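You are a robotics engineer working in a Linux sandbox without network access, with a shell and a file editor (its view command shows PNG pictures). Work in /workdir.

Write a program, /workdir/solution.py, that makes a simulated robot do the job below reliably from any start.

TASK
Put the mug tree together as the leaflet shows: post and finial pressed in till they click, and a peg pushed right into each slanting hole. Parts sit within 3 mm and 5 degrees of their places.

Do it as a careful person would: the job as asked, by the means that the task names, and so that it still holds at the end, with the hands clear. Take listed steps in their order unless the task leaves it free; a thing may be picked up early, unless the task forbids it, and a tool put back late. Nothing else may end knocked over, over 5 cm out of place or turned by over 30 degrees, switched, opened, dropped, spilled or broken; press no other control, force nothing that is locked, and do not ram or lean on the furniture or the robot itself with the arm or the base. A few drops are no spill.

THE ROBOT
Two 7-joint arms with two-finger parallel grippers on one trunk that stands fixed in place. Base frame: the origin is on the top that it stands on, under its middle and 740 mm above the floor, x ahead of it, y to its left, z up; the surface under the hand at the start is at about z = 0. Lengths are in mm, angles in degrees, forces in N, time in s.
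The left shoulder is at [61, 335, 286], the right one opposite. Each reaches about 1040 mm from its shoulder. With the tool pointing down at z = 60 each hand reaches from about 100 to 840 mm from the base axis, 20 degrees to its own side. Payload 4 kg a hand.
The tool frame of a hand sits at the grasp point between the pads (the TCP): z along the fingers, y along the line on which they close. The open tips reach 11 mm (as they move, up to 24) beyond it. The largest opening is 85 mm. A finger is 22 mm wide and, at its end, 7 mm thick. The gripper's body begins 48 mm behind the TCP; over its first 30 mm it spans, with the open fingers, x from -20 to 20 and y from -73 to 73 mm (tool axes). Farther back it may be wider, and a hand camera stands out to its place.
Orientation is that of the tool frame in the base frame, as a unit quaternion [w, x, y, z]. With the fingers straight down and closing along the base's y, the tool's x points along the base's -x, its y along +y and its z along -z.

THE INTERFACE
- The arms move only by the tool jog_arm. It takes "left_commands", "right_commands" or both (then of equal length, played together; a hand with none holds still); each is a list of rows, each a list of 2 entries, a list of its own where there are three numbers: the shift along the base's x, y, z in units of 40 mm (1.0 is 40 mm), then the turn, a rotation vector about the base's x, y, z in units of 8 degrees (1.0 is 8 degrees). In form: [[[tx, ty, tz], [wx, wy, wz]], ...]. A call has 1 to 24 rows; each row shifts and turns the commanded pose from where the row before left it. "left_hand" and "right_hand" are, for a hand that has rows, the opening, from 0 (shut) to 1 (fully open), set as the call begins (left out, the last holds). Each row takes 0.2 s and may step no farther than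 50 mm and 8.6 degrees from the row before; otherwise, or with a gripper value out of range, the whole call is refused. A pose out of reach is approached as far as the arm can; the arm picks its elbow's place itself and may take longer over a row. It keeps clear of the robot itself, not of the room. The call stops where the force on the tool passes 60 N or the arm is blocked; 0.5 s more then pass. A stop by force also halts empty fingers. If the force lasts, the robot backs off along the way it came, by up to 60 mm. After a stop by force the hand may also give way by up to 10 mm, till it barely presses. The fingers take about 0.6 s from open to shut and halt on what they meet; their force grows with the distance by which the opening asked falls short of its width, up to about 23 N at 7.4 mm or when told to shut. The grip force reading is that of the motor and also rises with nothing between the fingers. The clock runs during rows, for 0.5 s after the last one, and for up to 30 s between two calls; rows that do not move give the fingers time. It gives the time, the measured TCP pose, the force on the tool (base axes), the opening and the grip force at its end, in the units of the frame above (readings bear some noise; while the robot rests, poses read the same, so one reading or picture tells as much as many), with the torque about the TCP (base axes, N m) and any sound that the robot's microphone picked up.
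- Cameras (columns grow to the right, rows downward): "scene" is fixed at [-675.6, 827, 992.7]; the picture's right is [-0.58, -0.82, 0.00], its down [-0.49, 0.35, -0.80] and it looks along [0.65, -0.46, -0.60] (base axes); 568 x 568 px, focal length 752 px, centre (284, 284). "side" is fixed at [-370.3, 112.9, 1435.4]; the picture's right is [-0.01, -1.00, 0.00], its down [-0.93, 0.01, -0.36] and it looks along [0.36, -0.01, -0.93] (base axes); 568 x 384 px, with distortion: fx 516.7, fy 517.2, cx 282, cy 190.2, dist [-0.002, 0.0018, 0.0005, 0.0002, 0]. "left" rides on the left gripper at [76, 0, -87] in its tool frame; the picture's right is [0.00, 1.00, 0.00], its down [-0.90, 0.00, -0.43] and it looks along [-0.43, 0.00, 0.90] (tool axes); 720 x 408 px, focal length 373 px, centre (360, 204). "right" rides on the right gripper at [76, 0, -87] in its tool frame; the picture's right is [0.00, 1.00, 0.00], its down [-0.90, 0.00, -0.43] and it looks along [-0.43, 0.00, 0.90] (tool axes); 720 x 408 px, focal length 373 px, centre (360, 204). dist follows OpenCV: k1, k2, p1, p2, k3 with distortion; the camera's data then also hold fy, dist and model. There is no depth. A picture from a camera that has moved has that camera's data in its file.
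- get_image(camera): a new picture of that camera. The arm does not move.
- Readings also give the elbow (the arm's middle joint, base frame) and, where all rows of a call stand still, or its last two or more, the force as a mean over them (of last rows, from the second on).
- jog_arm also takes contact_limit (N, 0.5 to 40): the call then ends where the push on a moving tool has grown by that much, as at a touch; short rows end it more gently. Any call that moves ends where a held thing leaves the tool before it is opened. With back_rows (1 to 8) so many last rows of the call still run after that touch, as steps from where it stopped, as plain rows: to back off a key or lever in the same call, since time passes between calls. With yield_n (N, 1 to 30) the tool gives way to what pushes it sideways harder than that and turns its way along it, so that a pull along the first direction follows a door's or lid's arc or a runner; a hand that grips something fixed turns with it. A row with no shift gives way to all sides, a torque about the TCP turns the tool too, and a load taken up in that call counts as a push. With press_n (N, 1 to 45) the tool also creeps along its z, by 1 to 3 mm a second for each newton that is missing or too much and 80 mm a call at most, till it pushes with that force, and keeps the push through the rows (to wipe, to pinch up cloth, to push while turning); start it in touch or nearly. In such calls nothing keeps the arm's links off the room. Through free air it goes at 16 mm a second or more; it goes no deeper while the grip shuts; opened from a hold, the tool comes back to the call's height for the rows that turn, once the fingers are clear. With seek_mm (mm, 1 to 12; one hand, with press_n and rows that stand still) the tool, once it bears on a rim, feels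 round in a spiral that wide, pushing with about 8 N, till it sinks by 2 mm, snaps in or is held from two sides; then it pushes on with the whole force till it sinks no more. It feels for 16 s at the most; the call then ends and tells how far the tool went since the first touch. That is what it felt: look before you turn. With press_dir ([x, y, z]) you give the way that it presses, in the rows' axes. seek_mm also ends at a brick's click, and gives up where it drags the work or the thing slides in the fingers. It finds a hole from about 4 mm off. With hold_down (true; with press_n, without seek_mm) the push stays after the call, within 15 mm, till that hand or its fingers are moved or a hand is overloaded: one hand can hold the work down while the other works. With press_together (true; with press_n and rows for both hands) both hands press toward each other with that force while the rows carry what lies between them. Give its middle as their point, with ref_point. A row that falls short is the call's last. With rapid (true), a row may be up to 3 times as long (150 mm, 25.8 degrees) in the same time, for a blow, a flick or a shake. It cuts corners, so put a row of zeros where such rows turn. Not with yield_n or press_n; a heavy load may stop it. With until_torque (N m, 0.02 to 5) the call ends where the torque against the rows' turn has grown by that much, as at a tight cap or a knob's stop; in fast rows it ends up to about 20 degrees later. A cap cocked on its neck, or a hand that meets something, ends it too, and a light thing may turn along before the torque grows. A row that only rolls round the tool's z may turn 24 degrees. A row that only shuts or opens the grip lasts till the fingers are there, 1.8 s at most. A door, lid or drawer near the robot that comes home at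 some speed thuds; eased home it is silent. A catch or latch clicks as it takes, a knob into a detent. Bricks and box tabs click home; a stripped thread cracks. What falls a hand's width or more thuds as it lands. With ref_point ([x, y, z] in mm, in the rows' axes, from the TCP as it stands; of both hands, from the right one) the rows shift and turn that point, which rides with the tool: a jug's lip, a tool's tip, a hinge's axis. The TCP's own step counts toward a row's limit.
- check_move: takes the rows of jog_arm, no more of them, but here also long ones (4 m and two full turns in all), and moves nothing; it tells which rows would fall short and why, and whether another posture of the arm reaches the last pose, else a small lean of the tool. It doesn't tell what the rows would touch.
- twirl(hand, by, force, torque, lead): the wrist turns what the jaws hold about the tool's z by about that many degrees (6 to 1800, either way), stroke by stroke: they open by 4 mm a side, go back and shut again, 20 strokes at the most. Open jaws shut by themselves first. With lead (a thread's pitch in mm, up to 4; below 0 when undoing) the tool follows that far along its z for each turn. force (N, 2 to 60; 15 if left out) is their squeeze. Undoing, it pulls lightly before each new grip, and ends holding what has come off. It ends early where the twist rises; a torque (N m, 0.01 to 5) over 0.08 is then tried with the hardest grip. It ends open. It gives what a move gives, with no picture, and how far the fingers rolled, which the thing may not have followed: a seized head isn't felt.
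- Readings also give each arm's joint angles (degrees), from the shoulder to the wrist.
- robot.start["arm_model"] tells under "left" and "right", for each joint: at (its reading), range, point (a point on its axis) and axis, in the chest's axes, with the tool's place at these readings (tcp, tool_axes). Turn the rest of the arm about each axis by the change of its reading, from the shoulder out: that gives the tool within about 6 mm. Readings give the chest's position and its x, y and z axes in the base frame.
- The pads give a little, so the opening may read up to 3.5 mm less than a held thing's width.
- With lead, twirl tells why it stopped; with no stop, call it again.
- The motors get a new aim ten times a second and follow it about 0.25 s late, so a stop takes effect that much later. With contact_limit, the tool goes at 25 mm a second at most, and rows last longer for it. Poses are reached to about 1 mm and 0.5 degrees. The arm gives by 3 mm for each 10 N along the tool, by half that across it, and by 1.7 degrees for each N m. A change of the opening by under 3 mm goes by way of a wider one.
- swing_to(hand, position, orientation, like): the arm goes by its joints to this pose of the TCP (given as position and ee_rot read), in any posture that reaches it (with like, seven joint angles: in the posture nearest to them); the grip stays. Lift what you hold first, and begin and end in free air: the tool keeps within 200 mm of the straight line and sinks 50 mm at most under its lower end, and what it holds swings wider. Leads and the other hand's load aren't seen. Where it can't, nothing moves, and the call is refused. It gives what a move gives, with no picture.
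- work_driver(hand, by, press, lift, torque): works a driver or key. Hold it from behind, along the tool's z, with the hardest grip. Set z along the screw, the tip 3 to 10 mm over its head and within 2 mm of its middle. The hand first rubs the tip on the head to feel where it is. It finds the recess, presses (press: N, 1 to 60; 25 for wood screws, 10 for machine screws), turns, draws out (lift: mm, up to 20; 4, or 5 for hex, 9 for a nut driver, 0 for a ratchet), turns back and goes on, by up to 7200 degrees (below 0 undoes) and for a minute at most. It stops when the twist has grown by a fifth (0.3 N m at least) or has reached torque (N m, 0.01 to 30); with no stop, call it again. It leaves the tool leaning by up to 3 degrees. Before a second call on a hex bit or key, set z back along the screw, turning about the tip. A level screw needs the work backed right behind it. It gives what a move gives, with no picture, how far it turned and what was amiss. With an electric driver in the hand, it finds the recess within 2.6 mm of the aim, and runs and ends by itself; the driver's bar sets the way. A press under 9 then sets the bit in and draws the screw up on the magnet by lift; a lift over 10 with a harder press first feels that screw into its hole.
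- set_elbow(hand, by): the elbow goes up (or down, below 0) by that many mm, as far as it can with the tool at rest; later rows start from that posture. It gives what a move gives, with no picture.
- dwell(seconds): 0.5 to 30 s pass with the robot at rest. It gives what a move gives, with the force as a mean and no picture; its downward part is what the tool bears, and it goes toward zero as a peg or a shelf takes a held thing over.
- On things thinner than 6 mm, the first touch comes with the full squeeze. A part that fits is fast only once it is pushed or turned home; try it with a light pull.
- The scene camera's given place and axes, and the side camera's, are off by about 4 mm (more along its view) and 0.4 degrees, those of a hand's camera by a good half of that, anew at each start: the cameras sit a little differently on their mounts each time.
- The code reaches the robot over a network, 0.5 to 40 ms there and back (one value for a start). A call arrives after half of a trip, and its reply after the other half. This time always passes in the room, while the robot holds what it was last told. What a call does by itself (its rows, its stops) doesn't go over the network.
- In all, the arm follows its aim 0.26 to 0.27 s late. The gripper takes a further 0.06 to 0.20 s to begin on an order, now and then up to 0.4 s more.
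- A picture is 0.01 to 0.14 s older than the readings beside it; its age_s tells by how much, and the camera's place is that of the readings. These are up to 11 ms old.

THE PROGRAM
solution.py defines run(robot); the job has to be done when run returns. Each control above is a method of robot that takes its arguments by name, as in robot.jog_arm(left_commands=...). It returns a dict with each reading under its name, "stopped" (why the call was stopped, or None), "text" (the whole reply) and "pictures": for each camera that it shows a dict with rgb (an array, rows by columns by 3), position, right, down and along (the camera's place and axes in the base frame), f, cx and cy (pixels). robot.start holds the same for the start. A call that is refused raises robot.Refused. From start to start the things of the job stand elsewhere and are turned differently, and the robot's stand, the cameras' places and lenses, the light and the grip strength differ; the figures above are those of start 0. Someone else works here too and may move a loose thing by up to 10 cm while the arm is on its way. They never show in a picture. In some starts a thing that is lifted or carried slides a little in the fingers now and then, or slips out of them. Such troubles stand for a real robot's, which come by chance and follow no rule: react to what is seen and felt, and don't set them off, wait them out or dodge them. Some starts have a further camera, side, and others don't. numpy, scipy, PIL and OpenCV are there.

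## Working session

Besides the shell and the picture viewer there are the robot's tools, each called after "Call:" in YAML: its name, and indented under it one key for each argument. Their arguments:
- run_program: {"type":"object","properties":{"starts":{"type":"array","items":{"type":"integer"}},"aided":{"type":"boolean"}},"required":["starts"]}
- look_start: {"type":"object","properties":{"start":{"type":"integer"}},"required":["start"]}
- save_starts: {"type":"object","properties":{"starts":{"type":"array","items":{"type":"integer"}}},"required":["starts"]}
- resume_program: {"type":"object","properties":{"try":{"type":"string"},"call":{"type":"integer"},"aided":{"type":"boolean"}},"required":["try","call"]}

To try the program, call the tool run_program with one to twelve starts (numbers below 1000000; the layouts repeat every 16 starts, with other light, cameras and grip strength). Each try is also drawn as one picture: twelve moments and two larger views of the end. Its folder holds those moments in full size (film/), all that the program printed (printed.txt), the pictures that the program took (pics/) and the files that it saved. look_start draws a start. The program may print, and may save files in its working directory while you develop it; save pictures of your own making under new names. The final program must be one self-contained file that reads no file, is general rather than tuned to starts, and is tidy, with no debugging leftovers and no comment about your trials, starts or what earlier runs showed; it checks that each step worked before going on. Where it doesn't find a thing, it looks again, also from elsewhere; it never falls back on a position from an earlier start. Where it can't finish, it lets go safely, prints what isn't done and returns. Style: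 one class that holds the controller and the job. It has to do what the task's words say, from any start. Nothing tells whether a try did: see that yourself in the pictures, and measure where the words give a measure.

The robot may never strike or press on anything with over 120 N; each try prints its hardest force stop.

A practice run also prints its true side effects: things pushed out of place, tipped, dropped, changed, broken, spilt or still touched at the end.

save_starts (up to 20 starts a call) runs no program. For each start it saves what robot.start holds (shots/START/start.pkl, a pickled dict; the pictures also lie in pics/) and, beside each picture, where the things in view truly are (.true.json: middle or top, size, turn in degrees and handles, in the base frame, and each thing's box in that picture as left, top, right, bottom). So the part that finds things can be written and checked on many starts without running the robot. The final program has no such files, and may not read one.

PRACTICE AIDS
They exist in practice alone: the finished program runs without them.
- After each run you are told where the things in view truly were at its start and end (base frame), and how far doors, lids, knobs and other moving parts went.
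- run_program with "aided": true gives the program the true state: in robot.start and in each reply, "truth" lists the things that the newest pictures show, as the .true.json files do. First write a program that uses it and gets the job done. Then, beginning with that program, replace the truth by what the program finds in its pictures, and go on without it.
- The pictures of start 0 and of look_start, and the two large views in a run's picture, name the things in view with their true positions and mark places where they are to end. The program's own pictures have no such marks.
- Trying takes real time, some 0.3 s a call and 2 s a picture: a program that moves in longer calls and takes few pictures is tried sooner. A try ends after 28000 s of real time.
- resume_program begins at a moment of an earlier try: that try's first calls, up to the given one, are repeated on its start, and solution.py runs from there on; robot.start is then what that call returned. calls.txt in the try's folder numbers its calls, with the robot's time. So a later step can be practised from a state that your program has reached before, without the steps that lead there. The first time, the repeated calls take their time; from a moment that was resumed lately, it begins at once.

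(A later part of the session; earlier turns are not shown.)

```bash
cd /workdir && cat dev/shapes.py dev/see.py
```

```text
def ramp(value, zero, one):
    return np.clip((value - zero) / (one - zero), 0, 1)


def girth(shape, heights):
    return np.interp(heights, *shape['profile'], left=-1, right=-1)


def turned(name, wood, profile, grasps=()):
    """A part off the lathe, from the (height, radius) corners of its profile; its z runs up from its lower end.

    Each of its grasps is a height, the width there and the angles by which the tool may lean from its axis."""
    corners = np.array([(profile[0][0], 0), *profile, (profile[-1][0], 0)], float)
    rings = np.vstack([np.column_stack([np.linspace(a, b, count), np.tile(unit(b - a), (count, 1))])
                       for a, b in zip(corners, corners[1:]) for count in [int(np.linalg.norm(b - a) / 1.5) + 2]])
    height, radius, rise, spread = rings.T[..., None, None]
    spokes = np.array([bearing(angle) for angle in range(0, 361, 6)])
    length = corners[-1, 0]
    shape = dict(name=name, wood=wood, profile=corners[1:-1].T, length=length, grasps=grasps, rims=np.zeros((0, 9)),
                 skin=np.concatenate([radius * spokes + height * Z, rise * spokes - spread * Z], 2))
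    heights = np.arange(4, length - 3, max(6, length / 25))
    radii = np.minimum(girth(shape, heights), np.minimum(heights, length - heights) + 3).clip(0, 22)
    disc = [(*(ring * spoke + 11 * Z), 12) for ring in (35, 55) for spoke in spokes[1::2] if ring < corners[1, 1]]
    return dict(shape, balls=np.vstack([np.column_stack([heights[:, None] * Z, radii]), *disc]))


def drilled(shape, holes, radius):
    """The shape with the rims of holes (poses at their mouths): points, tangents and the surface's normals."""
    rims = [shape['rims']]
    for hole in holes:
        points = carry(hole, [radius * bearing(angle) for angle in range(0, 360, 10)])
        normals = np.tile(Z, (len(points), 1))
        if hole[2, 2] < 0.99:
            for _ in range(4):
                points += hole[:3, 2] * (BARREL - np.hypot(*points[:, :2].T))[:, None]
            normals = unit(points * (1, 1, 0))
        rims.append(np.hstack([points, unit(np.roll(points, 1, 0) - np.roll(points, -1, 0)), normals]))
    return dict(shape, rims=np.vstack(rims))


def outline(shape, eye):
    """The points of a shape's outline as seen from the eye, the ways that lead off the wood, and which are rims."""
    skin = shape['skin']
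    facing = (skin[..., 3:] * (eye - skin[..., :3])).sum(2)
    found = []
    for a, b in ((np.s_[1:], np.s_[:-1]), (np.s_[:, 1:], np.s_[:, :-1])):
        cut = facing[a] * facing[b] < 0
        share = facing[a][cut] / (facing[a][cut] - facing[b][cut])
        found.append(skin[a][cut] + share[:, None] * (skin[b][cut] - skin[a][cut]))
    edge, rims = np.vstack(found), shape['rims']
    rims = rims[(unit(eye - rims[:, :3]) * rims[:, 6:]).sum(1) > 0.3]
    rims = np.hstack([rims[:, :3], np.cross(rims[:, 3:6], unit(eye - rims[:, :3]))])
    steps = np.geomspace(1.5, 260, 70)
    kept = []
    for points, ahead in ((edge, np.append(steps, -steps)), (rims, steps)):
        ray = points[:, None, :3] + unit(eye - points[:, None, :3]) * ahead[:, None]
        kept.append(points[~(np.hypot(ray[..., 0], ray[..., 1]) < girth(shape, ray[..., 2]) - 0.2).any(1)])
    return np.vstack(kept), np.repeat([False, True], [len(points) for points in kept])


def body(shape, frame, pivot, doubt):
    """A shape at a pose that may be off by a doubt: shifts (mm) along and turns (degrees) about the pivot's axes."""
    return dict(shape=shape, frame=frame, pivot=pivot, doubt=np.array(doubt, float))


def displaced(part, by):
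    pivot = part['pivot'] @ nudge(by)
    return dict(part, pivot=pivot, frame=pivot @ np.linalg.inv(part['pivot']) @ part['frame'])


# The kit, as heights above the table in the finished tree or above a part's lower end.
LEAFLET_HEIGHT, LEAFLET_LEAN = 270.0, 27.0
BARREL, SLANT, TOP = 19.0, 35.0, 246.0
# A peg hangs loosely in its hole, by the least angle on an edge between two facets of its tenon and by the most on a
# facet. While the tree is touched, the pegs in it creep from edge to facet.
FACET, LEAST_SAG, MOST_SAG = 30.0, 3.2, 4.7
FOOT_PROFILE = [(0, 62), (3, 66), (11.7, 66), (15.1, 63.5), (16.8, 59.5), (22, 22)]
STEM_PROFILE = [(22.01, 21), (27, 22), (33, 18), (44, 13.7), (56, 13.7), (71, 17), (75, 19), (109.5, 19), (116, 14.4),
                (120, 14.4), (126, 19), (163.5, 19), (170, 14.4), (174, 14.4), (181, 19), (217, 19), (223.6, 14.6),
                (TOP, 13.5)]
FOOT = turned('foot', 'cherry', FOOT_PROFILE)
TRUNK = turned('tree', 'cherry', FOOT_PROFILE + STEM_PROFILE)
POST = turned('post', 'cherry', [(0, 8.5), (1, 9.7), (16, 9.7)] + [(z - 6, radius) for z, radius in STEM_PROFILE],
              [(198, 38, (15, 0, 30, 45)), (138, 38, (60, 75, 90, -75, -90))])
PEG = turned('peg', 'maple', [(0, 3.8), (1, 4.75), (22, 4.75), (29, 6.5), (70, 6.5), (75, 5.5), (80, 8), (85, 8), (89, 3.5)],
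             [(76, 16, (30, 45, 15)), (62, 13, (45, 60, 75))])
FINIAL = turned('finial', 'maple', [(0, 3.9), (1, 4.85), (10, 4.85), (10.01, 12.5), (13, 12.5), (17, 8.7), (24, 14),
                                    (36, 14), (47, 1.5)], [(44, 28, (30, 15, 45, 0)), (32, 28, (45, 60, 75))])

# The leaflet's steps in their order: the part, its hole's mouth in the tree, and the hole's depth and radius.
STEPS = {'post': dict(shape=POST, hole=rigid(at=22 * Z), depth=16.0, radius=10.0)}
STEPS.update({f'{level} peg {1 + side}': dict(
    shape=PEG, hole=pose(BARREL * bearing(angle) + (97.4 + 54 * k) * Z, bearing(angle, SLANT), Z), depth=17.4, radius=4.9)
    for k, level in enumerate(('lower', 'middle', 'upper')) for side, angle in enumerate((60 * k, 60 * k + 180))})
STEPS['finial'] = dict(shape=FINIAL, hole=rigid(at=TOP * Z), depth=10.0, radius=4.9)
PEG_STEPS = [step for step in STEPS if STEPS[step]['shape'] is PEG]

    # ---------------------------------------------------------------- pictures

    def look(self, hand):
        self.call('dwell', seconds=0.5)
        return self.view(hand, self.robot.get_image(camera=hand)['pictures'][hand])

    def view(self, hand, picture):
        """A hand camera's picture, sorted into kinds of stuff, with how far it sees before it meets the robot."""
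        axes = Rotation.from_matrix(np.column_stack([picture['right'], picture['down'], picture['along']]))
        view = dict(hand=hand, given=rigid(axes.as_matrix(), picture['position']), focal=picture['f'],
                    centre=np.array([picture['cx'], picture['cy']]) - 0.5, rgb=picture['rgb'].astype(np.float32))
        smooth = cv2.GaussianBlur(view['rgb'], (0, 0), 0.7) + 2
        tint = np.log(smooth[..., ::2] / smooth[..., 1:2])
        if hand not in self.table_tint:
            cells = self.sample(np.dstack([tint, smooth[..., 1]]), self.project(view, CELLS[20:100, 130:330]))
            cells = cells[cells[..., 2] > 50][:, :2]
            blue = cells[:, 1] - cells[:, 0]
            self.table_tint[hand] = np.median(cells[blue > np.percentile(blue, 90) - 0.12], axis=0)
        red, blue = np.moveaxis(tint - self.table_tint[hand], 2, 0)
        warm, yellow = red - 0.18, -0.17 - blue
        depth, hue = np.hypot(warm, yellow), np.degrees(np.arctan2(warm, yellow))
        lit = ramp(smooth.max(2), 25, 45)
        view['light'] = smooth.sum(2)
        view['table'] = ramp(np.hypot(red, blue), 0.14, 0.09) * lit
        view['paper'] = ramp(depth, 0.14, 0.09) * ramp(smooth[..., 1], 70, 100)
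        view['cherry'] = ramp(depth, 0.25, 0.38) * ramp(abs(hue - 47), 12, 8) * lit
        view['oak'] = ramp(depth, 0.30, 0.38) * ramp(abs(hue - 31), 9, 5) * lit
        view['maple'] = ramp(abs(depth - 0.26), 0.16, 0.10) * ramp(abs(hue - 19), 15, 9) * lit
        fingers = hand_balls(self.opening(hand))
        robot = np.vstack([carry(self.tool(hand), fingers[fingers[:, 2] > -65]), self.arm_balls(hand)[:8],
                           self.arm_balls(self.other(hand), empty=True), *map(self.stand_balls, HANDS),
                           self.balls['mast'], rod((-90, 0, 100), (58, 0, 100), 32)])
        return self.veiled(dict(view, sight=np.full(lit.shape, 5000, np.float32)), robot)

    def veiled(self, view, balls):
        """The view with its sight cut short where these balls are in the way."""
        balls, size = carry(np.linalg.inv(self.camera(view)), balls), view['sight'].shape[::-1]
        pixels = np.stack(np.meshgrid(*(np.arange(1.5, side, 4) for side in size)), 2)
        balls = balls[balls[:, 2] > -balls[:, 3]].astype(np.float32)
        along = unit(np.insert(pixels - view['centre'], 2, view['focal'], 2)).astype(np.float32) @ balls[:, :3].T
        chord = balls[:, 3] ** 2 - (balls[:, :3] ** 2).sum(1) + along ** 2
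        sight = np.where((along > 0) & (chord > 0), along - np.sqrt(abs(chord)), 5000).min(2, initial=5000)
        return dict(view, sight=np.minimum(view['sight'], cv2.resize(sight, size, interpolation=cv2.INTER_NEAREST)))

    def camera(self, view):
        return view['given'] @ self.mount[view['hand']]

    def project(self, view, points):
        local = carry(np.linalg.inv(self.camera(view)), points)
        pixels = view['centre'] + view['focal'] * local[..., :2] / np.maximum(local[..., 2:], 20)
        return np.where(local[..., 2:] > 20, pixels, -99)

    @staticmethod
    def sample(image, pixels):
        flat = np.asarray(pixels, np.float32).reshape(-1, 2)
        values = cv2.remap(image, np.resize(flat, (len(flat) // 1000 + 1, 1000, 2)), None, cv2.INTER_LINEAR)
        return values.reshape((-1,) + image.shape[2:])[:len(flat)].reshape(pixels.shape[:-1] + image.shape[2:])

    def look_up(self, view, kind, points):
        """How much of a kind of stuff shows at points, and whether the view could show these points at all."""
        pixels = self.project(view, points)
        seen = self.sample(view['sight'], pixels) > np.linalg.norm(points - self.camera(view)[:3, 3], axis=-1)
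        return self.sample(view[kind], pixels) * seen, seen

    def edges(self, view, shape, frame, reach):
        """Points of the outline that the view should show, their normals and the pixels at which they were found."""
        edge, is_rim = outline(shape, carry(np.linalg.inv(frame), self.camera(view)[:3, 3]))
        points = carry(frame, edge[:, :3])
        pixels = self.project(view, points)
        normals = unit(edge[:, 3:] @ frame[:3, :3].T @ self.camera(view)[:3, :2])
        keep = np.unique(np.round(pixels / 3) @ (1, 5000), return_index=True)[1]
        keep = keep[self.look_up(view, 'light', points[keep])[1]]
        keep = keep[np.all(abs(pixels[keep] - view['centre']) < view['centre'] - 4, axis=1)]
        distance = np.linalg.norm(points.mean(0) - self.camera(view)[:3, 3])
        points, pixels, normals, is_rim = points[keep], pixels[keep], normals[keep], is_rim[keep]
        reach = np.clip(reach * view['focal'] / distance, 2, 25)
        offsets = np.arange(-reach - 2, reach + 2.1, 0.5)
        lines, across = pixels[:, None] + offsets[:, None] * normals[:, None], normals[:, None, ::-1] * (1, -1)
        colour = np.mean([self.sample(view['rgb'], lines + side * across) for side in (-0.8, 0, 0.8)], 0)
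        wood, light = self.sample(view[shape['wood']], lines), colour.sum(2) + 10
        step = np.linalg.norm(colour[:, 2:] - colour[:, :-2], axis=2)
        darker = ramp(light[:, 8:] / light[:, :-8], 0.75, 0.55)
        other = np.where(is_rim[:, None], darker, np.maximum(darker, 1 - wood[:, 8:]))
        peak = (step[:, 3:-3] >= step[:, 2:-4]) & (step[:, 3:-3] >= step[:, 4:-2])
        score = np.minimum(step[:, 3:-3], 40) * peak * wood[:, :-8] * other * (1 - 0.3 * abs(offsets[4:-4]) / reach)
        best, rows = score.argmax(1), np.arange(len(points))
        before, at, after = (step[rows, best + k] for k in (2, 3, 4))
        offset = offsets[best + 4] + 0.25 * (after - before) / np.maximum(2 * at - before - after, 1e-3)
        found = score[rows, best] > 4
        return dict(points=points[found], normals=normals[found], at=(pixels + offset[:, None] * normals)[found],
                    rim=is_rim[found], expected=len(points), reach=reach)

    def misses(self, view, part, reach):
        """How far a body's outline is off in a view, and how that changes with the camera's mount and the body's pose."""
        mark = self.edges(view, part['shape'], part['frame'], reach)
        between = np.linalg.inv(self.camera(view)) @ part['pivot']
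        points, normals = carry(np.linalg.inv(part['pivot']), mark['points']), mark['normals']
        local = carry(between, points)
        plane = local[:, :2] / local[:, 2:]
        pull = np.column_stack([normals, -(plane * normals).sum(1)]) * view['focal'] / local[:, 2:]
        own_pull = pull @ between[:3, :3]
        return dict(mark, miss=((view['centre'] + view['focal'] * plane - mark['at']) * normals).sum(1),
                    by_mount=-np.hstack([pull, np.radians(np.cross(local, pull))]),
                    by_body=np.column_stack([own_pull, np.radians(np.cross(points, own_pull)), np.ones(len(pull))]))

    def fit(self, views, bodies, reaches=(8, 5, 3, 1.5, 0.8), learn=False):
        """Fit the bodies' outlines to the views, along with the cameras' mounts, looking so many mm for each edge.

        Gives their poses and the share of each outline that was found."""
        size, mounts, fitted = 12 + 7 * len(bodies), dict(self.mount), bodies
        prior = np.diag(np.concatenate([np.zeros(12)] + [np.append(part['doubt'], 0.4) ** -2.0 for part in bodies]))
        prior[:12, :12] = np.linalg.inv(self.mount_doubt)
        state = np.zeros(size)
        for reach in reaches:
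            rows, expected = [], np.zeros(len(bodies))
            marks = []  # DEV
            for k, part, view in [(k, part, view) for k, part in enumerate(fitted) for view in part.get('views', views)]:
                mark, first = self.misses(view, part, reach), 6 * HANDS.index(view['hand'])
                jac = np.zeros((len(mark['miss']), size))
                jac[:, first:first + 6], jac[:, 12 + 7 * k:19 + 7 * k] = mark['by_mount'], mark['by_body']
                rows.append((jac, mark['miss'] + state[18 + 7 * k], np.where(mark['rim'], 2, 100 / max(len(jac), 25)),
                             np.full(len(jac), 0.3 * mark['reach'] + 0.3), np.full(len(jac), k)))
                expected[k] += mark['expected']
                marks.append((view, mark))  # DEV
            jac, miss, trust, scale, owner = map(np.concatenate, zip(*rows))
            change = np.zeros(size)
            for _ in range(4):
                weighted = jac.T * trust / (1 + ((miss + jac @ change) / scale) ** 2) ** 2
                normal = prior + weighted @ jac
                change = -np.linalg.solve(normal, prior @ state + weighted @ miss)
            state += change
            self.mount = {hand: mounts[hand] @ nudge(state[6 * k:6 * k + 6]) for k, hand in enumerate(HANDS)}
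            fitted = [displaced(part, state[12 + 7 * k:18 + 7 * k]) for k, part in enumerate(bodies)]
        shares = np.bincount(owner, abs(miss + jac @ change) < 1.2, len(bodies)) / np.maximum(expected, 30)
        self.dbg = dict(marks=marks, miss=miss + jac @ change, state=state, expected=expected, mount=self.mount, sd=np.sqrt(np.diag(np.linalg.inv(normal))))  # DEV
        if learn and shares.min() > 0.5:
            self.mount_doubt = np.linalg.inv(normal)[:12, :12] + np.diag(np.tile([0.25] * 3 + [0.05] * 3, 2) ** 2)
        else:
            self.mount = mounts
        return [part['frame'] for part in fitted], shares
```

```bash
cd /workdir && cat dev/find.py
```

```text
    # ---------------------------------------------------------------- finding things

    def match(self, views, shape, frames):
        """For each of many poses: how much more of the shape's wood shows inside its outline than around it."""
        heights = np.linspace(0.04, 0.96, 12) * shape['length']
        radii, axes = girth(shape, heights)[:, None], frames[:, None, :3, 2]
        spine = frames[:, None, :3, 3] + heights[:, None] * axes
        ends = frames[:, None, :3, 3] + np.repeat([-5, shape['length'] + 5], 3)[:, None] * axes
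        sums = np.zeros((2, 2, len(frames)))
        for view in views:
            side = unit(np.cross(axes, spine - self.camera(view)[:3, 3]))
            inside = np.hstack([spine + way * radii * side for way in (-0.65, 0.65)])
            around = np.hstack([spine + way * (1.15 * radii + 3) * side for way in (-1, 1)] + [ends])
            sums += [np.sum(self.look_up(view, shape['wood'], points), 2) for points in (inside, around)]
        return sums[0, 0] / np.maximum(sums[0, 1], 10) - sums[1, 0] / np.maximum(sums[1, 1], 1)

    def search(self, views, part, widen=1.0, tries=150):
        """The body at the pose that matches best within its doubt, and how well that matches."""
        best = np.zeros(6)
        for scale in np.array([1, 0.5, 0.25]) * widen:
            changes = np.vstack([best, best + self.random.normal(0, scale, (tries, 6)) * part['doubt']])
            scores = self.match(views, part['shape'], displaced(part, changes)['frame'])
            scores -= 0.02 * np.linalg.norm(changes / part['doubt'], axis=1)
            best = changes[scores.argmax()]
        return displaced(part, best), scores.max()

    def agreement(self, views, kind, height, least=2):
        """For each cell of the map, the share of the views that show this stuff at that height over it."""
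        total, count = np.sum([self.look_up(view, kind, CELLS + height * Z) for view in views], 0)
        return total / np.maximum(count, least)

    def find_foot(self, views, ground):
        radius = np.hypot(*np.mgrid[-16:17, -16:17]) * CELL
        disc, ring = radius < 60, abs(radius - 75) < 5
        cherry = self.agreement(views, 'cherry', 12, len(views) / 3)
        score = cv2.filter2D(cherry, -1, disc / disc.sum() - 0.5 * ring / ring.sum()) * ground
        return CELLS.reshape(-1, 3)[score.argmax()] if score.max() > 0.4 else None

    def chart(self, views):
        """Map the walls and the leaflets; gives the heights of all else on the table, and where that may be."""
        def shown(kind, height):
            return np.any([self.look_up(view, kind, CELLS + height * Z)[0] > 0.7 for view in views], 0)

        def patches(mask, least):
            labels = ndimage.label(ndimage.binary_opening(mask))[0]
            return (np.bincount(labels.ravel())[labels] * CELL ** 2 > least) & (labels > 0)

        self.bare |= patches(shown('table', 0), 20000)
        self.paper |= shown('paper', 0)
        xs, ys = (np.percentile(values, (0.1, 99.9)) for values in CELLS[self.bare, :2].T)
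        self.fence(xs[1], *ys)
        x, y = CELLS[..., 0], CELLS[..., 1]
        table = (x > xs[0] + 10) & (y > ys[0] + 10) & (y < ys[1] - 10)
        leaflets = patches(self.paper & ~self.bare & table & (x > xs[0] + 200) & (x < xs[1] - 20), 8000)
        behind = ndimage.grey_closing(np.cumsum(np.cumsum(leaflets, 0) > 0, 0) * CELL, (1, 41))
        self.leaflets = np.clip((behind - CELL / 2) / np.tan(np.radians(LEAFLET_LEAN)), 0, LEAFLET_HEIGHT)
        heights = np.full(x.shape, 80.0)
        for height in (60, 40, 20, 0):
            heights[shown('table', height) | shown('paper', height) | (shown('oak', height) & (height > 0))] = height
        ground = table & (behind == 0)
        return ndimage.grey_opening(heights * ground, 2), ground

    def fence(self, front, right, left):
        """Widen the space that is known to be free of walls."""
        self.bounds = np.maximum(self.bounds, (front, -right, left))
        for name, outward, bound in zip(('front', 'right', 'left'), (X, -Y, Y), self.bounds):
            self.solids[name] = -np.append(outward, bound)[None]

    def set_relief(self, heights):
        """Tabulate the distance from the leaflets and from the low things that are no part of the tree."""
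        for name in ['tree', *self.loose]:
            balls = self.balls.get(name, np.zeros((0, 4)))
            for ball in balls[balls[:, 2] < 80]:
                under = np.linalg.norm(CELLS[..., :2] - ball[:2], axis=2) < ball[3] + 7
                heights = np.where(under, 0, heights)
        levels = np.arange(0, LEAFLET_HEIGHT + 3 * CELL, CELL)
        free = levels + CELL / 2 > np.maximum(heights, self.leaflets)[..., None]
        self.relief = (ndimage.distance_transform_edt(free, CELL) - 0.6 * CELL).astype(np.float32)

    def candidates(self, views, shape, ground):
        """Likely poses of parts of a shape that stand or lie on this ground, each with how well it fits."""
        length, thick = shape['length'], shape['profile'][1].max()
        for height, standing in ((min(0.8 * length, 85), True), (thick, False), (thick + 15, False)):
            labels, count = ndimage.label((self.agreement(views, shape['wood'], height) > 0.6) & ground, np.ones((3, 3)))
            for points in (CELLS[labels == label + 1] for label in range(count)):
                centre = points.mean(0)
                if standing:
                    guesses = [body(shape, rigid(at=centre + 3 * Z), rigid(at=centre), (4, 4, 3, 0.7, 0.7, 0.1))]
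                elif len(points) * CELL ** 2 > 0.4 * length * thick:
                    along = np.linalg.svd(points - centre, full_matrices=False)[2][0]
                    pivots = [pose(centre + height * Z, way, Z) for way in (along, -along)]
                    guesses = [body(shape, pivot @ rigid(at=-length / 2 * Z), pivot, (3, 4, length / 12, 6, 4, 0.1))
                               for pivot in pivots]
                else:
                    continue
                for guess, score in (self.search(views, guess, tries=60) for guess in guesses):
                    if score > 0.25:
                        (frame,), (share,) = self.fit(views, [guess], (6, 4, 2))
                        yield share + score / 2 + 0.1 * standing, frame

    def find_parts(self, views, ground):
        """Find the loose parts that are still wanted."""
        ground = ground & (np.linalg.norm(CELLS - self.tree[:3, 3] * (1, 1, 0), axis=2) > 69)
        wanted = [STEPS[step]['shape']['name'] for step in STEPS if step not in self.done]
        for part in [*self.held.values(), *self.loose.values()]:
            if part['shape']['name'] in wanted:
                wanted.remove(part['shape']['name'])
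        found = [(score, shape, frame) for shape in (POST, PEG, FINIAL) if shape['name'] in wanted
                 for score, frame in self.candidates(views, shape, ground)]
        for score, shape, frame in sorted(found, key=lambda entry: -entry[0]):
            balls = carry(frame, shape['balls'])
            known = np.vstack([self.balls[name] for name in ['tree', *self.loose]])
            apart = cdist(balls[:, :3], known[:, :3]) - known[:, 3]
            if score > 0.65 and shape['name'] in wanted and apart.min() > -2 and balls[:, 2].min() > 0:
                wanted.remove(shape['name'])
                self.note(f"{shape['name']} {len(self.loose)}", shape, frame)
        self.square_pegs()
        return not wanted

    def square_pegs(self):
        """Pegs that stand in their board are taken to be turned like its rows."""
        pegs = [part for part in self.loose.values() if part['shape'] is PEG and part['frame'][2, 2] > 0.95]
        steps = [complex(*(a['frame'] - b['frame'])[:2, 3]) for a, b in itertools.combinations(pegs, 2)]
        row = np.degrees(np.angle(sum(step ** 4 for step in steps if abs(np.log(abs(step) / 76)) > 0.2 and abs(step) < 114))) / 4
        for peg in pegs:
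            peg['frame'] = pose(peg['frame'][:3, 3], peg['frame'][:3, 2], bearing(row))

    def forget(self, name):
        self.loose.pop(name, None)
        self.balls.pop(name, None)

    def note(self, name, shape, frame):
        self.loose[name], self.balls[name] = dict(shape=shape, frame=frame), carry(frame, shape['balls'])

    # ---------------------------------------------------------------- the tree

    def hole(self, step, tree=None):
        return (self.tree if tree is None else tree) @ STEPS[step]['hole']

    def seat(self, step, tree=None):
        return self.hole(step, tree) @ rigid(at=-STEPS[step]['depth'] * Z)

    def rest(self, step):
        """The pose in which a step's part comes to rest."""
        sag = (LEAST_SAG + 0.2) * (step in PEG_STEPS)
        return self.seat(step) @ rigid(at=6 * Z) @ rigid(turn(Y, -sag)) @ rigid(at=-6 * Z)

    def filled(self):
        """The steps whose holes have a part in them, whether it sits well or not."""
        return self.done | (self.loose.keys() & STEPS.keys())

    def set_tree(self, frame):
        self.tree = frame
        parts = [carry(self.rest(step), STEPS[step]['shape']['balls']) for step in self.done - {'post'}]
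        self.balls['tree'] = np.vstack([carry(frame, (TRUNK if 'post' in self.done else FOOT)['balls']), *parts])

    def tree_body(self, tilt=0.1):
        """The tree as it stands, with its open holes."""
        shape = TRUNK if 'post' in self.done else FOOT
        for step in set(STEPS if 'post' in self.done else ['post']) - self.filled():
            if not any(self.inside(hand, step) for hand in self.held):
                shape = drilled(shape, [STEPS[step]['hole']], STEPS[step]['radius'])
        upright = pose(self.tree[:3, 3] * (1, 1, 0), Z, self.tree[:3, 0])
        return body(shape, upright, upright, (4, 4, 0.2, tilt, tilt, 3))

    def find_turn(self, views, span):
        """The tree's pose at the turn within a span that shows the most holes or pegs where they belong."""
        angles = np.arange(-span, span + 1, 1.5)
        trees, scores = spun(self.tree, angles), -abs(angles) / 1000
        for view, step in itertools.product(views, PEG_STEPS):
            holes = self.hole(step, trees)
            mouths, outward = holes[:, :3, 3], unit(holes[:, :3, 2] * (1, 1, 0))
            facing = ramp((unit(self.camera(view)[:3, 3] - mouths) * outward).sum(1), 0.15, 0.4)
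            inside = self.look_up(view, 'light', carry(holes, [(0, 0, 0), (0, 3, 0), (0, -3, 0)]))[0]
            around = np.minimum(*(self.look_up(view, 'light', mouths + rise * Z)[0] for rise in (-10, 10)))
            scores += facing * ramp(inside / (around[:, None] + 1), 0.8, 0.4).mean(1) * (inside.min(1) > 0)
            if step in self.filled():
                scores += self.look_up(view, 'maple', carry(holes, [(-0.09 * z, 0, z) for z in (15, 30, 45, 60)]))[0].mean(1) / 2
        if scores.max() < 0.4:
            raise Failed('the holes of the post are not to be seen')
        return trees[ndimage.uniform_filter1d(scores, 3).argmax()]

    def locate_tree(self, views, span=0, learn=False):
        """Fit the tree near where it is thought to be, first looking for its turn within a span of degrees."""
        if span and 'post' in self.done:
            (self.tree,), _ = self.fit(views, [dict(self.tree_body(), shape=TRUNK)], (12, 6, 3))
            self.tree = self.find_turn(views, span)
        (frame,), (share,) = self.fit(views, [self.tree_body()], learn=learn)
        if share < 0.35:
            raise Failed('the tree is not where it was')
        self.set_tree(frame)

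    def past_tree(self, views):
        """The views without what the foot and the post hide."""
        return [self.veiled(view, carry(self.tree, (TRUNK if 'post' in self.done else FOOT)['balls'])) for view in views]

    def in_hole(self, views, step):
        """The pose of the part that is in a step's hole, if one is."""
        seat, lean = self.rest(step), 3 if step in PEG_STEPS else 0.7
        views = self.past_tree(views)
        guess, score = self.search(views, body(STEPS[step]['shape'], seat, seat, (0.5, 0.5, 4, lean, lean, 0.1)))
        (frame,), (share,) = self.fit(views, [guess], (4, 2, 1, 0.7))
        return pose(frame[:3, 3], frame[:3, 2], seat[:3, 0]) if score > 0.25 and share > 0.35 else None

    def short_of(self, step, frame):
        """How far a part is from the bottom of a step's hole."""
        return (frame - self.seat(step))[:3, 3] @ self.seat(step)[:3, 2]

    def aside(self, step, frame):
        """By how many degrees a peg points to the side of its hole's axis."""
        return np.degrees(frame[:3, 2] @ self.hole(step)[:3, 1])

    def judge(self, step, frame):
        """Count a step as done if its part, seen at this pose, sits well; else note the part for touching up."""
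        good, roll = step in self.done, 0.0
        self.done.discard(step)
        self.forget(step)
        if frame is not None:
            short = self.short_of(step, frame)
            if step in PEG_STEPS:
                sag, aside = SLANT - np.degrees(np.arcsin(frame[2, 2])), self.aside(step, frame)
                good = sag < 3.85 and np.hypot(sag, min(abs(aside), 0.75 * sag)) < 4.35
                sag_when_home = sag * ramp(short, 11, 1)
                roll = (FACET / 2 - 0.5) * np.sqrt(ramp(sag_when_home, LEAST_SAG, MOST_SAG)) * np.sign(aside + 1)
            if good and short < 1.8:
                self.done.add(step)
            else:
                self.note(step, STEPS[step]['shape'], frame @ rigid(turn(Z, roll)))
        self.set_tree(self.tree)
```

```bash
cd /workdir && cat dev/job.py
```

```text
    # ---------------------------------------------------------------- looking round

    def free_hands(self):
        return [hand for hand in HANDS if hand not in self.held]

    def overview(self, hand, middle, spread, height, views):
        """A view of the table from high up near some y, from a place unlike those of the earlier views."""
        eyes = self.random.uniform((100, -spread, height), (400, spread, height + 80), (250, 3)) + middle * Y
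        tools = np.array([viewpoint(eye, np.array([190, 0.4 * eye[1] + 0.6 * middle, 0]), bearing(angle))
                          for eye, angle in zip(eyes, self.random.uniform(0, 360, len(eyes)))])
        apart = cdist(eyes, [(0, 0, 0)] + [view['given'][:3, 3] for view in views]).min(1)
        self.go_to_any(hand, tools, abs(tools[:, 0, 1]) - np.minimum(apart, 250) / 150, 'look over the table')
        return self.look(hand)

    def watch(self, hand, target, distance, across, sweep=np.zeros((0, 4))):
        """A view of a point from the side, square to some directions, and clear of balls that the other hand will sweep."""
        ways = np.array([bearing(angle, rise) for angle in range(0, 360, 15) for rise in (8, 20, 33, 46, 60)])
        sights = np.insert(target + np.linspace(25, distance, 16)[:, None] * ways[:, None], 3, 0, 2)
        partner = np.vstack([self.arm_balls(self.other(hand), empty=True), sweep])
        upright = np.hypot(*(target - self.tree[:3, 3])[:2]) < BARREL
        ways = ways[self.room(sights, np.vstack([partner, *map(self.stand_balls, HANDS)]), ['tree'] * int(upright)) > 8]
        square = (unit(ways * (1, 1, 0)) @ unit(np.reshape(across, (-1, 3)) * (1, 1, 0)).T) ** 2
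        tools = [viewpoint(target + (distance + extra) * way, target, up) for way in ways for extra in (0, 70)
                 for up in (Z, -Z, np.cross(Z, way), np.cross(way, Z))]
        penalties = 2 * (ways[:, 2] ** 2 + square.sum(1))[:, None] + np.repeat((0, 0.4), 4)
        joints, costs = self.rate(hand, np.array(tools)[:, None], self.riders(hand), 15, (), partner)
        self.swing_to_best(hand, joints, costs + penalties.ravel(), 'watch from the side')
        return self.look(hand)

    def inspect(self):
        """Look the tree over from several sides, and take stock of what sits well in its holes."""
        views, middle = [], self.tree[:3, 3] + 160 * Z
        for hand in (2 * self.free_hands())[:2]:
            for _ in range(2 if self.done - {'post'} else 1):
                views.append(self.watch(hand, middle, 280, [view['given'][:3, 3] - middle for view in views]))
            self.park(hand)
        self.locate_tree(views, 180, learn=True)
        frames = {step: self.in_hole(views, step) for step in list(STEPS)[1:]}
        asides = [self.aside(step, frames[step]) for step in PEG_STEPS if frames[step] is not None]
        if len(asides) > 3:
            self.tree = self.tree @ rigid(turn(Z, -np.mean(asides) / np.cos(np.radians(SLANT))))
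        for step, frame in frames.items():
            self.judge(step, frame)

    def survey(self):
        """Find the foot and all loose parts afresh, and map what is in the way."""
        views, middle, inspected = [], 0, False
        if self.tree is None:
            views = [self.overview(hand, self.arms[hand]['points'][0, 1], 30, 560, []) for hand in HANDS]
            foot = self.find_foot(views, self.chart(views)[1])
            self.tree = None if foot is None else rigid(at=foot)
        for name in self.loose.keys() - PEG_STEPS:
            self.forget(name)
        for offset in (0, 0, 350, -350):
            middle = middle if self.tree is None else self.tree[1, 3]
            for hand in self.free_hands():
                self.park(self.other(hand))
                for _ in range(4):
                    views.append(self.overview(hand, middle + offset, 330, 440, views))
            self.park(hand)
            heights, ground = self.chart(views)
            if (foot := self.find_foot(views, ground)) is None:
                continue
            self.set_tree(pose(foot, Z, None if self.tree is None else self.tree[:3, 0]))
            self.locate_tree(views, learn=True)
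            if 'post' in self.done and not inspected:
                self.inspect()
            elif not inspected and (frame := self.in_hole(views, 'post')) is not None:
                self.note('post', POST, frame)
            inspected = True
            complete = self.find_parts(views, ground)
            self.set_relief(heights)
            if complete:
                return
        if not inspected:
            raise Failed('the foot is not to be found')

    # ---------------------------------------------------------------- picking up

    def insertions(self, step, hold, tree=None):
        """Tracks that bring a part from some way out into a step's hole and draw back, at each turn about its axis."""
        tools = [spun(place, np.arange(0, 360, FACET)) @ hold
                 for place in (self.hole(step, tree) @ rigid(at=FAR * Z), self.seat(step, tree))]
        return np.stack(tools + [backed(tools[-1])], 1)

    def rate_insertions(self, hand, step, hold, width, tracks):
        """Postures and costs for such tracks, with the other arm taken to be out of the way."""
        balls = STEPS[step]['shape']['balls']
        outside = carry(np.linalg.inv(hold), balls[balls[:, 2] > STEPS[step]['depth'] + 25])
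        return self.rate(hand, tracks, np.vstack([hand_balls(width + 20), outside]), 3, [step], np.zeros((0, 4)))

    def plan_pick(self, hand, step):
        """Ways for a hand to take a part for a step, with their first postures and costs."""
        shape, plans, onward = STEPS[step]['shape'], [], {}
        names = [step] if step in self.loose else [name for name in self.loose.keys() - STEPS if self.loose[name]['shape'] is shape]
        for name, (rank, (height, width, leans)) in itertools.product(sorted(names), enumerate(shape['grasps'])):
            frame = self.loose[name]['frame']
            lying = frame[2, 2] < 0.4
            if rank and not lying:
                continue
            opening = width + (9 if lying else 20)
            own = np.vstack([hand_balls(opening), hand_balls(width)[:12]])
            frames = spun(frame, np.arange(0, 360, 6 if lying else FACET))
            for (k, lean), back in itertools.product(enumerate(leans), (0, 4, 8, 12, 15, 17.5) if lying else (0,)):
                hold, lift = grasp(height, lean, back), LIFT * (Z if lying else frame[:3, 2]) * (name != step)
                tools = frames @ hold
                last = self.rolled(step, self.seat(step), frames) @ hold if name == step else shifted(tools, lift)
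                joints, costs = self.rate(hand, np.stack([backed(tools), tools, last], 1), own, 1, [name], give=6)
                if np.isfinite(costs.min()) and name != step and (rank, lean) not in onward:
                    onward[rank, lean] = self.rate_insertions(hand, step, hold, width, self.insertions(step, hold))[1].min()
                best = costs.argmin()
                cost = costs[best] + 0.1 * k + back / 20 + 2 * (lying and not rank) + onward.get((rank, lean), 0)
                plans.append(dict(name=name, shape=shape, hand=hand, grasp=hold, width=width, opening=opening,
                                  frame=frames[best], lift=lift, joints=joints[best], cost=cost))
        return plans

    def fetch(self, step):
        """Take a part for a step with the hand that can best put it in; gives that hand."""
        plans = [plan for hand in HANDS for plan in self.plan_pick(hand, step)]
        if not plans:
            raise Failed(f'no loose part is to be found for the {step}')
        first = min(plans, key=lambda plan: plan['cost'])
        hand = first['hand']
        plans = [plan for plan in plans if plan['hand'] == hand]
        self.grip(hand, first['opening'])
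        plan = plans[self.swing_to_best(hand, *([plan[key] for plan in plans] for key in ('joints', 'cost')), f'take the {step}')]
        if plan['name'] == step:
            views = self.watch_hole(hand, step, plan['frame'] @ plan['grasp'], plan['opening'])
            self.locate_tree(views)
            frame = self.in_hole(views, step)
        else:
            middle = rigid(at=carry(plan['frame'], plan['shape']['length'] / 2 * Z))
            (frame,), (share,) = self.fit(self.past_tree([self.look(hand)]),
                                          [body(plan['shape'], plan['frame'], middle, (3, 3, 0.7, 0.7, 0.7, 2))])
            frame = frame if share > 0.35 else None
        if frame is None:
            raise Failed(f"the {plan['shape']['name']} is not where it was")
        frame = pose(frame[:3, 3], frame[:3, 2], plan['frame'][:3, 0])
        self.grip(hand, plan['opening'])
        try:
            self.jog(hand, backed(frame @ plan['grasp']))
            self.jog(hand, frame @ plan['grasp'], 1.0, 10, contact_limit=8)
            self.take(hand, plan, frame)
        except Failed:
            self.release(hand, plan['opening'])
            raise
        self.forget(plan['name'])
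        if plan['name'] != step:
            self.move(hand, 0.35 * plan['lift'], step=5)
            self.move(hand, 0.65 * plan['lift'], step=15)
            self.measure(hand, [self.look(hand)])
        return hand

    def take(self, hand, part, frame):
        """Close the fingers on a part that is at this pose."""
        if abs(self.grip(hand, 0) - part['width'] + 1) > 4:
            raise Failed(f"the fingers missed the {part['shape']['name']}")
        self.held[hand] = dict(part, grasp=np.linalg.inv(frame) @ self.tool(hand))

    def carried(self, hand):
        return self.tool(hand) @ np.linalg.inv(self.held[hand]['grasp'])

    def measure(self, hand, views, tilt=None):
        """See how the part sits between the fingers; given a doubt of the tree's tilt, also how the tree stands."""
        part, before = self.held[hand], self.carried(hand)
        guess = dict(body(part['shape'], before, self.tool(hand), (2.5, 0.7, 2.5, 1.5, 5, 1.5)), views=self.past_tree(views))
        for widen, tries in ((0.5, 100), (4, 600)):
            bodies = [self.search(guess['views'], guess, widen, tries)[0]] + ([self.tree_body(tilt)] if tilt else [])
            frames, shares = self.fit(views, bodies, (5, 3, 1.5, 0.8))
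            if shares[0] > 0.45:
                break
        if self.opening(hand) < 5 or shares[0] < 0.3:
            raise Failed(f"the {part['shape']['name']} is not to be seen in the hand")
        part['grasp'] = np.linalg.inv(pose(frames[0][:3, 3], frames[0][:3, 2], before[:3, 0])) @ self.tool(hand)
        if tilt:
            if shares[1] < 0.3:
                raise Failed('the tree is not where it was')
            self.set_tree(frames[1])

    def put_back(self, hand):
        """Set the held part down where it was taken from."""
        part = self.held[hand]
        tools = spun(part['frame'], np.arange(0, 360, 10)) @ part['grasp']
        tracks = np.stack([shifted(tools, part['lift']), tools, backed(tools)], 1)
        k = self.swing_to_best(hand, *self.rate(hand, tracks, hand_balls(part['opening']), -2), 'put the part down')
        self.rows(hand, *gap(self.tool(hand), tools[k]), 10, contact_limit=5)
        self.release(hand, part['opening'])
        self.note(part['name'], part['shape'], part['frame'])

    # ---------------------------------------------------------------- turning the tree

    def effort(self, trees):
        """For poses of the tree, how hard the worst of the open peg holes is to reach."""
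        steps, hold, here, costs = [step for step in PEG_STEPS if step not in self.filled()], grasp(76, 30), self.tree, []
        tracks = np.vstack([self.insertions(step, hold, tree) for tree in trees for step in steps])
        self.balls['tree'] = carry(trees[0], TRUNK['balls'])
        for hand in HANDS:
            costs.append(self.rate_insertions(hand, steps[0], hold, 16, tracks)[1].reshape(len(trees), len(steps), -1).min(2))
        self.set_tree(here)
        return np.min(costs, 0).max(1)

    def best_stand(self):
        """The turn and the shift of the tree that bring its open holes within easy reach."""
        angles = np.array(sorted(range(-90, 90, 15), key=abs))
        stands = np.vstack([self.stand_balls(hand) for hand in HANDS])
        for shift in [0 * X] + [35 * bearing(angle) for angle in range(0, 360, 60)]:
            tree = shifted(self.tree, shift)
            if shift.any() and self.room(carry(shifted(tree, 8 * Z), FOOT['balls']), stands, ['tree', 'table']) < 0:
                continue
            costs = self.effort(spun(tree, angles)) + 0.3 * (angles != 0) + abs(angles) / 600
            if np.isfinite(costs.min()):
                return angles[costs.argmin()], shift
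        raise Failed('the holes of the post are out of reach')

    def turn_tree(self):
        """Lift the tree by its neck and set it down turned, if some hole is hard to reach as it stands."""
        if self.effort([self.tree])[0] < (3 if self.done - {'post'} else 1.4):
            return
        angle, shift = self.best_stand()
        if not angle and not shift.any():
            return
        grips = spun(pose(self.tree[:3, 3] + (TOP - 2) * Z, -Z), np.arange(0, 360, 30))
        moves = [shifted(grips @ rigid(turn(Z, -share * angle)), share * shift) for share in np.linspace(0, 1, 4)]
        tracks = np.stack([backed(grips), *moves, backed(moves[-1])], 1)
        rated = {hand: self.rate(hand, tracks, hand_balls(44), 3, ['tree']) for hand in self.free_hands()}
        hand = min(rated, key=lambda hand: rated[hand][1].min())
        self.grip(hand, 44)
        first = grips[self.swing_to_best(hand, *rated[hand], 'turn the tree')]
        self.locate_tree([self.look(hand)])
        try:
            self.jog(hand, rigid(first[:3, :3], self.tree[:3, 3] + (TOP - 2) * Z), 1.0, 10, contact_limit=8)
            if not 24 < self.grip(hand, 0) < 32:
                raise Failed('the fingers missed the neck of the post')
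            hold = np.linalg.inv(self.tool(hand)) @ self.tree
            self.move(hand, 4 * Z)
            self.move(hand, shift, angle * Z, 18)
            self.move(hand, -5 * Z, step=2)
            self.set_tree(self.tool(hand) @ hold)
        finally:
            self.release(hand, 44)
        self.inspect()

    # ---------------------------------------------------------------- putting in

    def rolled(self, step, place, frames):
        """A place in or before a step's hole at the rolls nearest to those of some poses; a peg has an edge down."""
        x = frames[:, :3, 0] @ place[:3, :3]
        rolls = np.degrees(np.arctan2(x[:, 1], x[:, 0]))
        return spun(place, FACET * np.round(rolls / FACET) if step in PEG_STEPS else rolls)

    def holding_at(self, hand, step, place):
        """The nearest tool pose that has the held part at such a place."""
        return self.rolled(step, place, self.carried(hand)[None])[0] @ self.held[hand]['grasp']

    def lined_up(self, hand, step, out):
        return self.holding_at(hand, step, self.hole(step) @ rigid(at=out * Z))

    def watch_hole(self, hand, step, home, opening):
        """Set the other camera where it sees from the side how a hand goes to a home pose; gives both cameras' views."""
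        own, hole = self.look(hand), self.hole(step)
        across = hole[:3, 2] if step in PEG_STEPS else own['given'][:3, 3] - hole[:3, 3]
        sweep = np.vstack([carry(tool, hand_balls(opening)) for tool in (home, backed(home))])
        return [own, self.watch(self.other(hand), carry(hole, 25 * Z), 190, across, sweep)]

    def both_views(self, at_once=False):
        if not at_once:
            self.call('dwell', seconds=0.5)
        return [self.view(hand, self.robot.get_image(camera=hand)['pictures'][hand]) for hand in HANDS]

    def offer(self, hand, step):
        """Bring the part just before its hole and line it up by sight."""
        part = self.held[hand]
        self.swing_to_best(hand, *self.rate_insertions(hand, step, part['grasp'], part['width'],
                                                       self.insertions(step, part['grasp'])), f'put in the {step}')
        self.measure(hand, self.watch_hole(hand, step, self.lined_up(hand, step, -STEPS[step]['depth']), part['opening']), 0.1)
        for _ in range(3):
            self.jog(hand, self.lined_up(hand, step, NEAR), 1.5, 10, contact_limit=6)
            self.measure(hand, self.both_views(), 0.1)
            shift, spin = gap(self.tool(hand), self.lined_up(hand, step, NEAR))
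            if np.linalg.norm(shift) < 3 and np.linalg.norm(spin) < 2:
                break
        self.jog(hand, self.lined_up(hand, step, NEAR), 0.7, 10)

    def press(self, hand, step):
        """Press the post or the finial down; tells whether it clicked."""
        self.heard = ''
        for depth in (self.short_of(step, self.carried(hand)) + 2.5, 2, 2):
            if self.rows(hand, -depth * Z, step=3, contact_limit=12) or 'snap' in self.heard:
                break
        self.rows(hand, np.clip(self.now[hand + '_force'][2] / 2 - 1, 0, 8) * Z)
        return 'snap' in self.heard

    def slide(self, hand, step):
        """Slide a peg home and lower it to its angle of rest, without lingering; tells whether it went in."""
        if self.short_of(step, self.carried(hand)) > 1.5:
            self.move(hand, *gap(self.tool(hand), self.lined_up(hand, step, -STEPS[step]['depth'] - 0.4)), 5)
            self.measure(hand, self.both_views(at_once=True), 1.0)
            tip = carry(np.linalg.inv(self.seat(step)), self.carried(hand)[:3, 3])
            self.set_tree(pose(self.tree[:3, 3] * (1, 1, 0), Z, self.tree[:3, 0]))
            if np.hypot(*tip[:2]) > 2.5 or tip[2] > 4:
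                return False
        self.move(hand, *gap(self.tool(hand), self.holding_at(hand, step, self.rest(step) @ rigid(at=-0.4 * Z))), 18)
        return True

    def insert(self, hand, step):
        """Put the held part right into its hole and let go, drawing back and aiming anew where it catches."""
        try:
            for _ in range(4):
                if not self.inside(hand, step):
                    self.offer(hand, step)
                if (self.slide if step in PEG_STEPS else self.press)(hand, step):
                    return self.release(hand, self.held[hand]['opening'])
                self.draw_out(hand, step)
            raise Failed(f'the {step} will not go in')
        except Failed:
            if hand in self.held and self.inside(hand, step, FAR / 2):
                self.draw_out(hand, step)
            raise

    def inside(self, hand, step, out=0.0):
        """Whether the held part's tip is in a step's hole, or less than so far before it."""
        tip = carry(np.linalg.inv(self.hole(step)), self.carried(hand)[:3, 3])
        return np.hypot(*tip[:2]) < 15 and -30 < tip[2] < out

    def draw_out(self, hand, step):
        way = self.hole(step)[:3, 2]
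        self.rows(hand, max(FAR + STEPS[step]['depth'] - self.short_of(step, self.carried(hand)), 0) * way, step=2.5)

    def carry_out(self, step):
        """One step of the leaflet, from picking up its part to seeing how it sits."""
        for hand in list(self.held):
            if self.held[hand]['shape'] is not STEPS[step]['shape'] or step in self.loose:
                self.put_back(hand)
        if step in PEG_STEPS and step not in self.loose:
            self.turn_tree()
        hand = next(iter(self.held), None) or self.fetch(step)
        self.insert(hand, step)
        self.done.add(step)
        self.set_tree(self.tree)
        if step in PEG_STEPS:
            views = self.both_views()
            self.locate_tree(views)
            self.judge(step, self.in_hole(views, step))
        self.stand_back()
        if step not in PEG_STEPS or step not in self.filled() or self.done >= set(PEG_STEPS):
            self.inspect()

    # ---------------------------------------------------------------- the job

    def stand_back(self):
        """Bring both hands out of the way, keeping hold of a part that is carried."""
        self.held = {hand: part for hand, part in self.held.items() if self.opening(hand) > 5}
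        if self.tree is None:
            for hand in HANDS:
                self.rows(hand, max(10, 400 - self.tool(hand)[2, 3]) * Z, step=45)
            balls = np.vstack([self.arm_balls(hand) for hand in HANDS] + [self.stand_balls(hand) + (400, 0, 0, 100) for hand in HANDS])
            low, high = (balls[:, :2] - balls[:, 3:]).min(0) - 25, (balls[:, :2] + balls[:, 3:]).max(0) + 25
            self.fence(high[0], low[1], high[1])
            return
        for hand in sorted(HANDS, key=lambda hand: -self.tool(hand)[2, 3]):
            self.park(hand)
            if hand not in self.held and self.opening(hand) < 80:
                self.grip(hand, 85)

    def assemble(self):
        setbacks, attempts = Counter(), Counter()
        while len(self.done) < len(STEPS) and max(setbacks.values(), default=0) < 5:
            try:
                self.stand_back()
                self.survey()
                while step := next((step for step in STEPS if step not in self.done and attempts[step] < 6), None):
                    self.carry_out(step)
                    attempts[step] += 1
                break
            except Failed as failure:
                print(f'Looking again, since {failure}.')
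                setbacks[len(self.done)] += 1
        for action in [partial(self.put_back, hand) for hand in self.held] + [self.stand_back]:
            try:
                action()
            except Failed as failure:
                print(f'Could not clear away, since {failure}.')
        missing = [step for step in STEPS if step not in self.done]
        print(f"Not done: {', '.join(missing)}." if missing else 'The mug tree is put together.')
```

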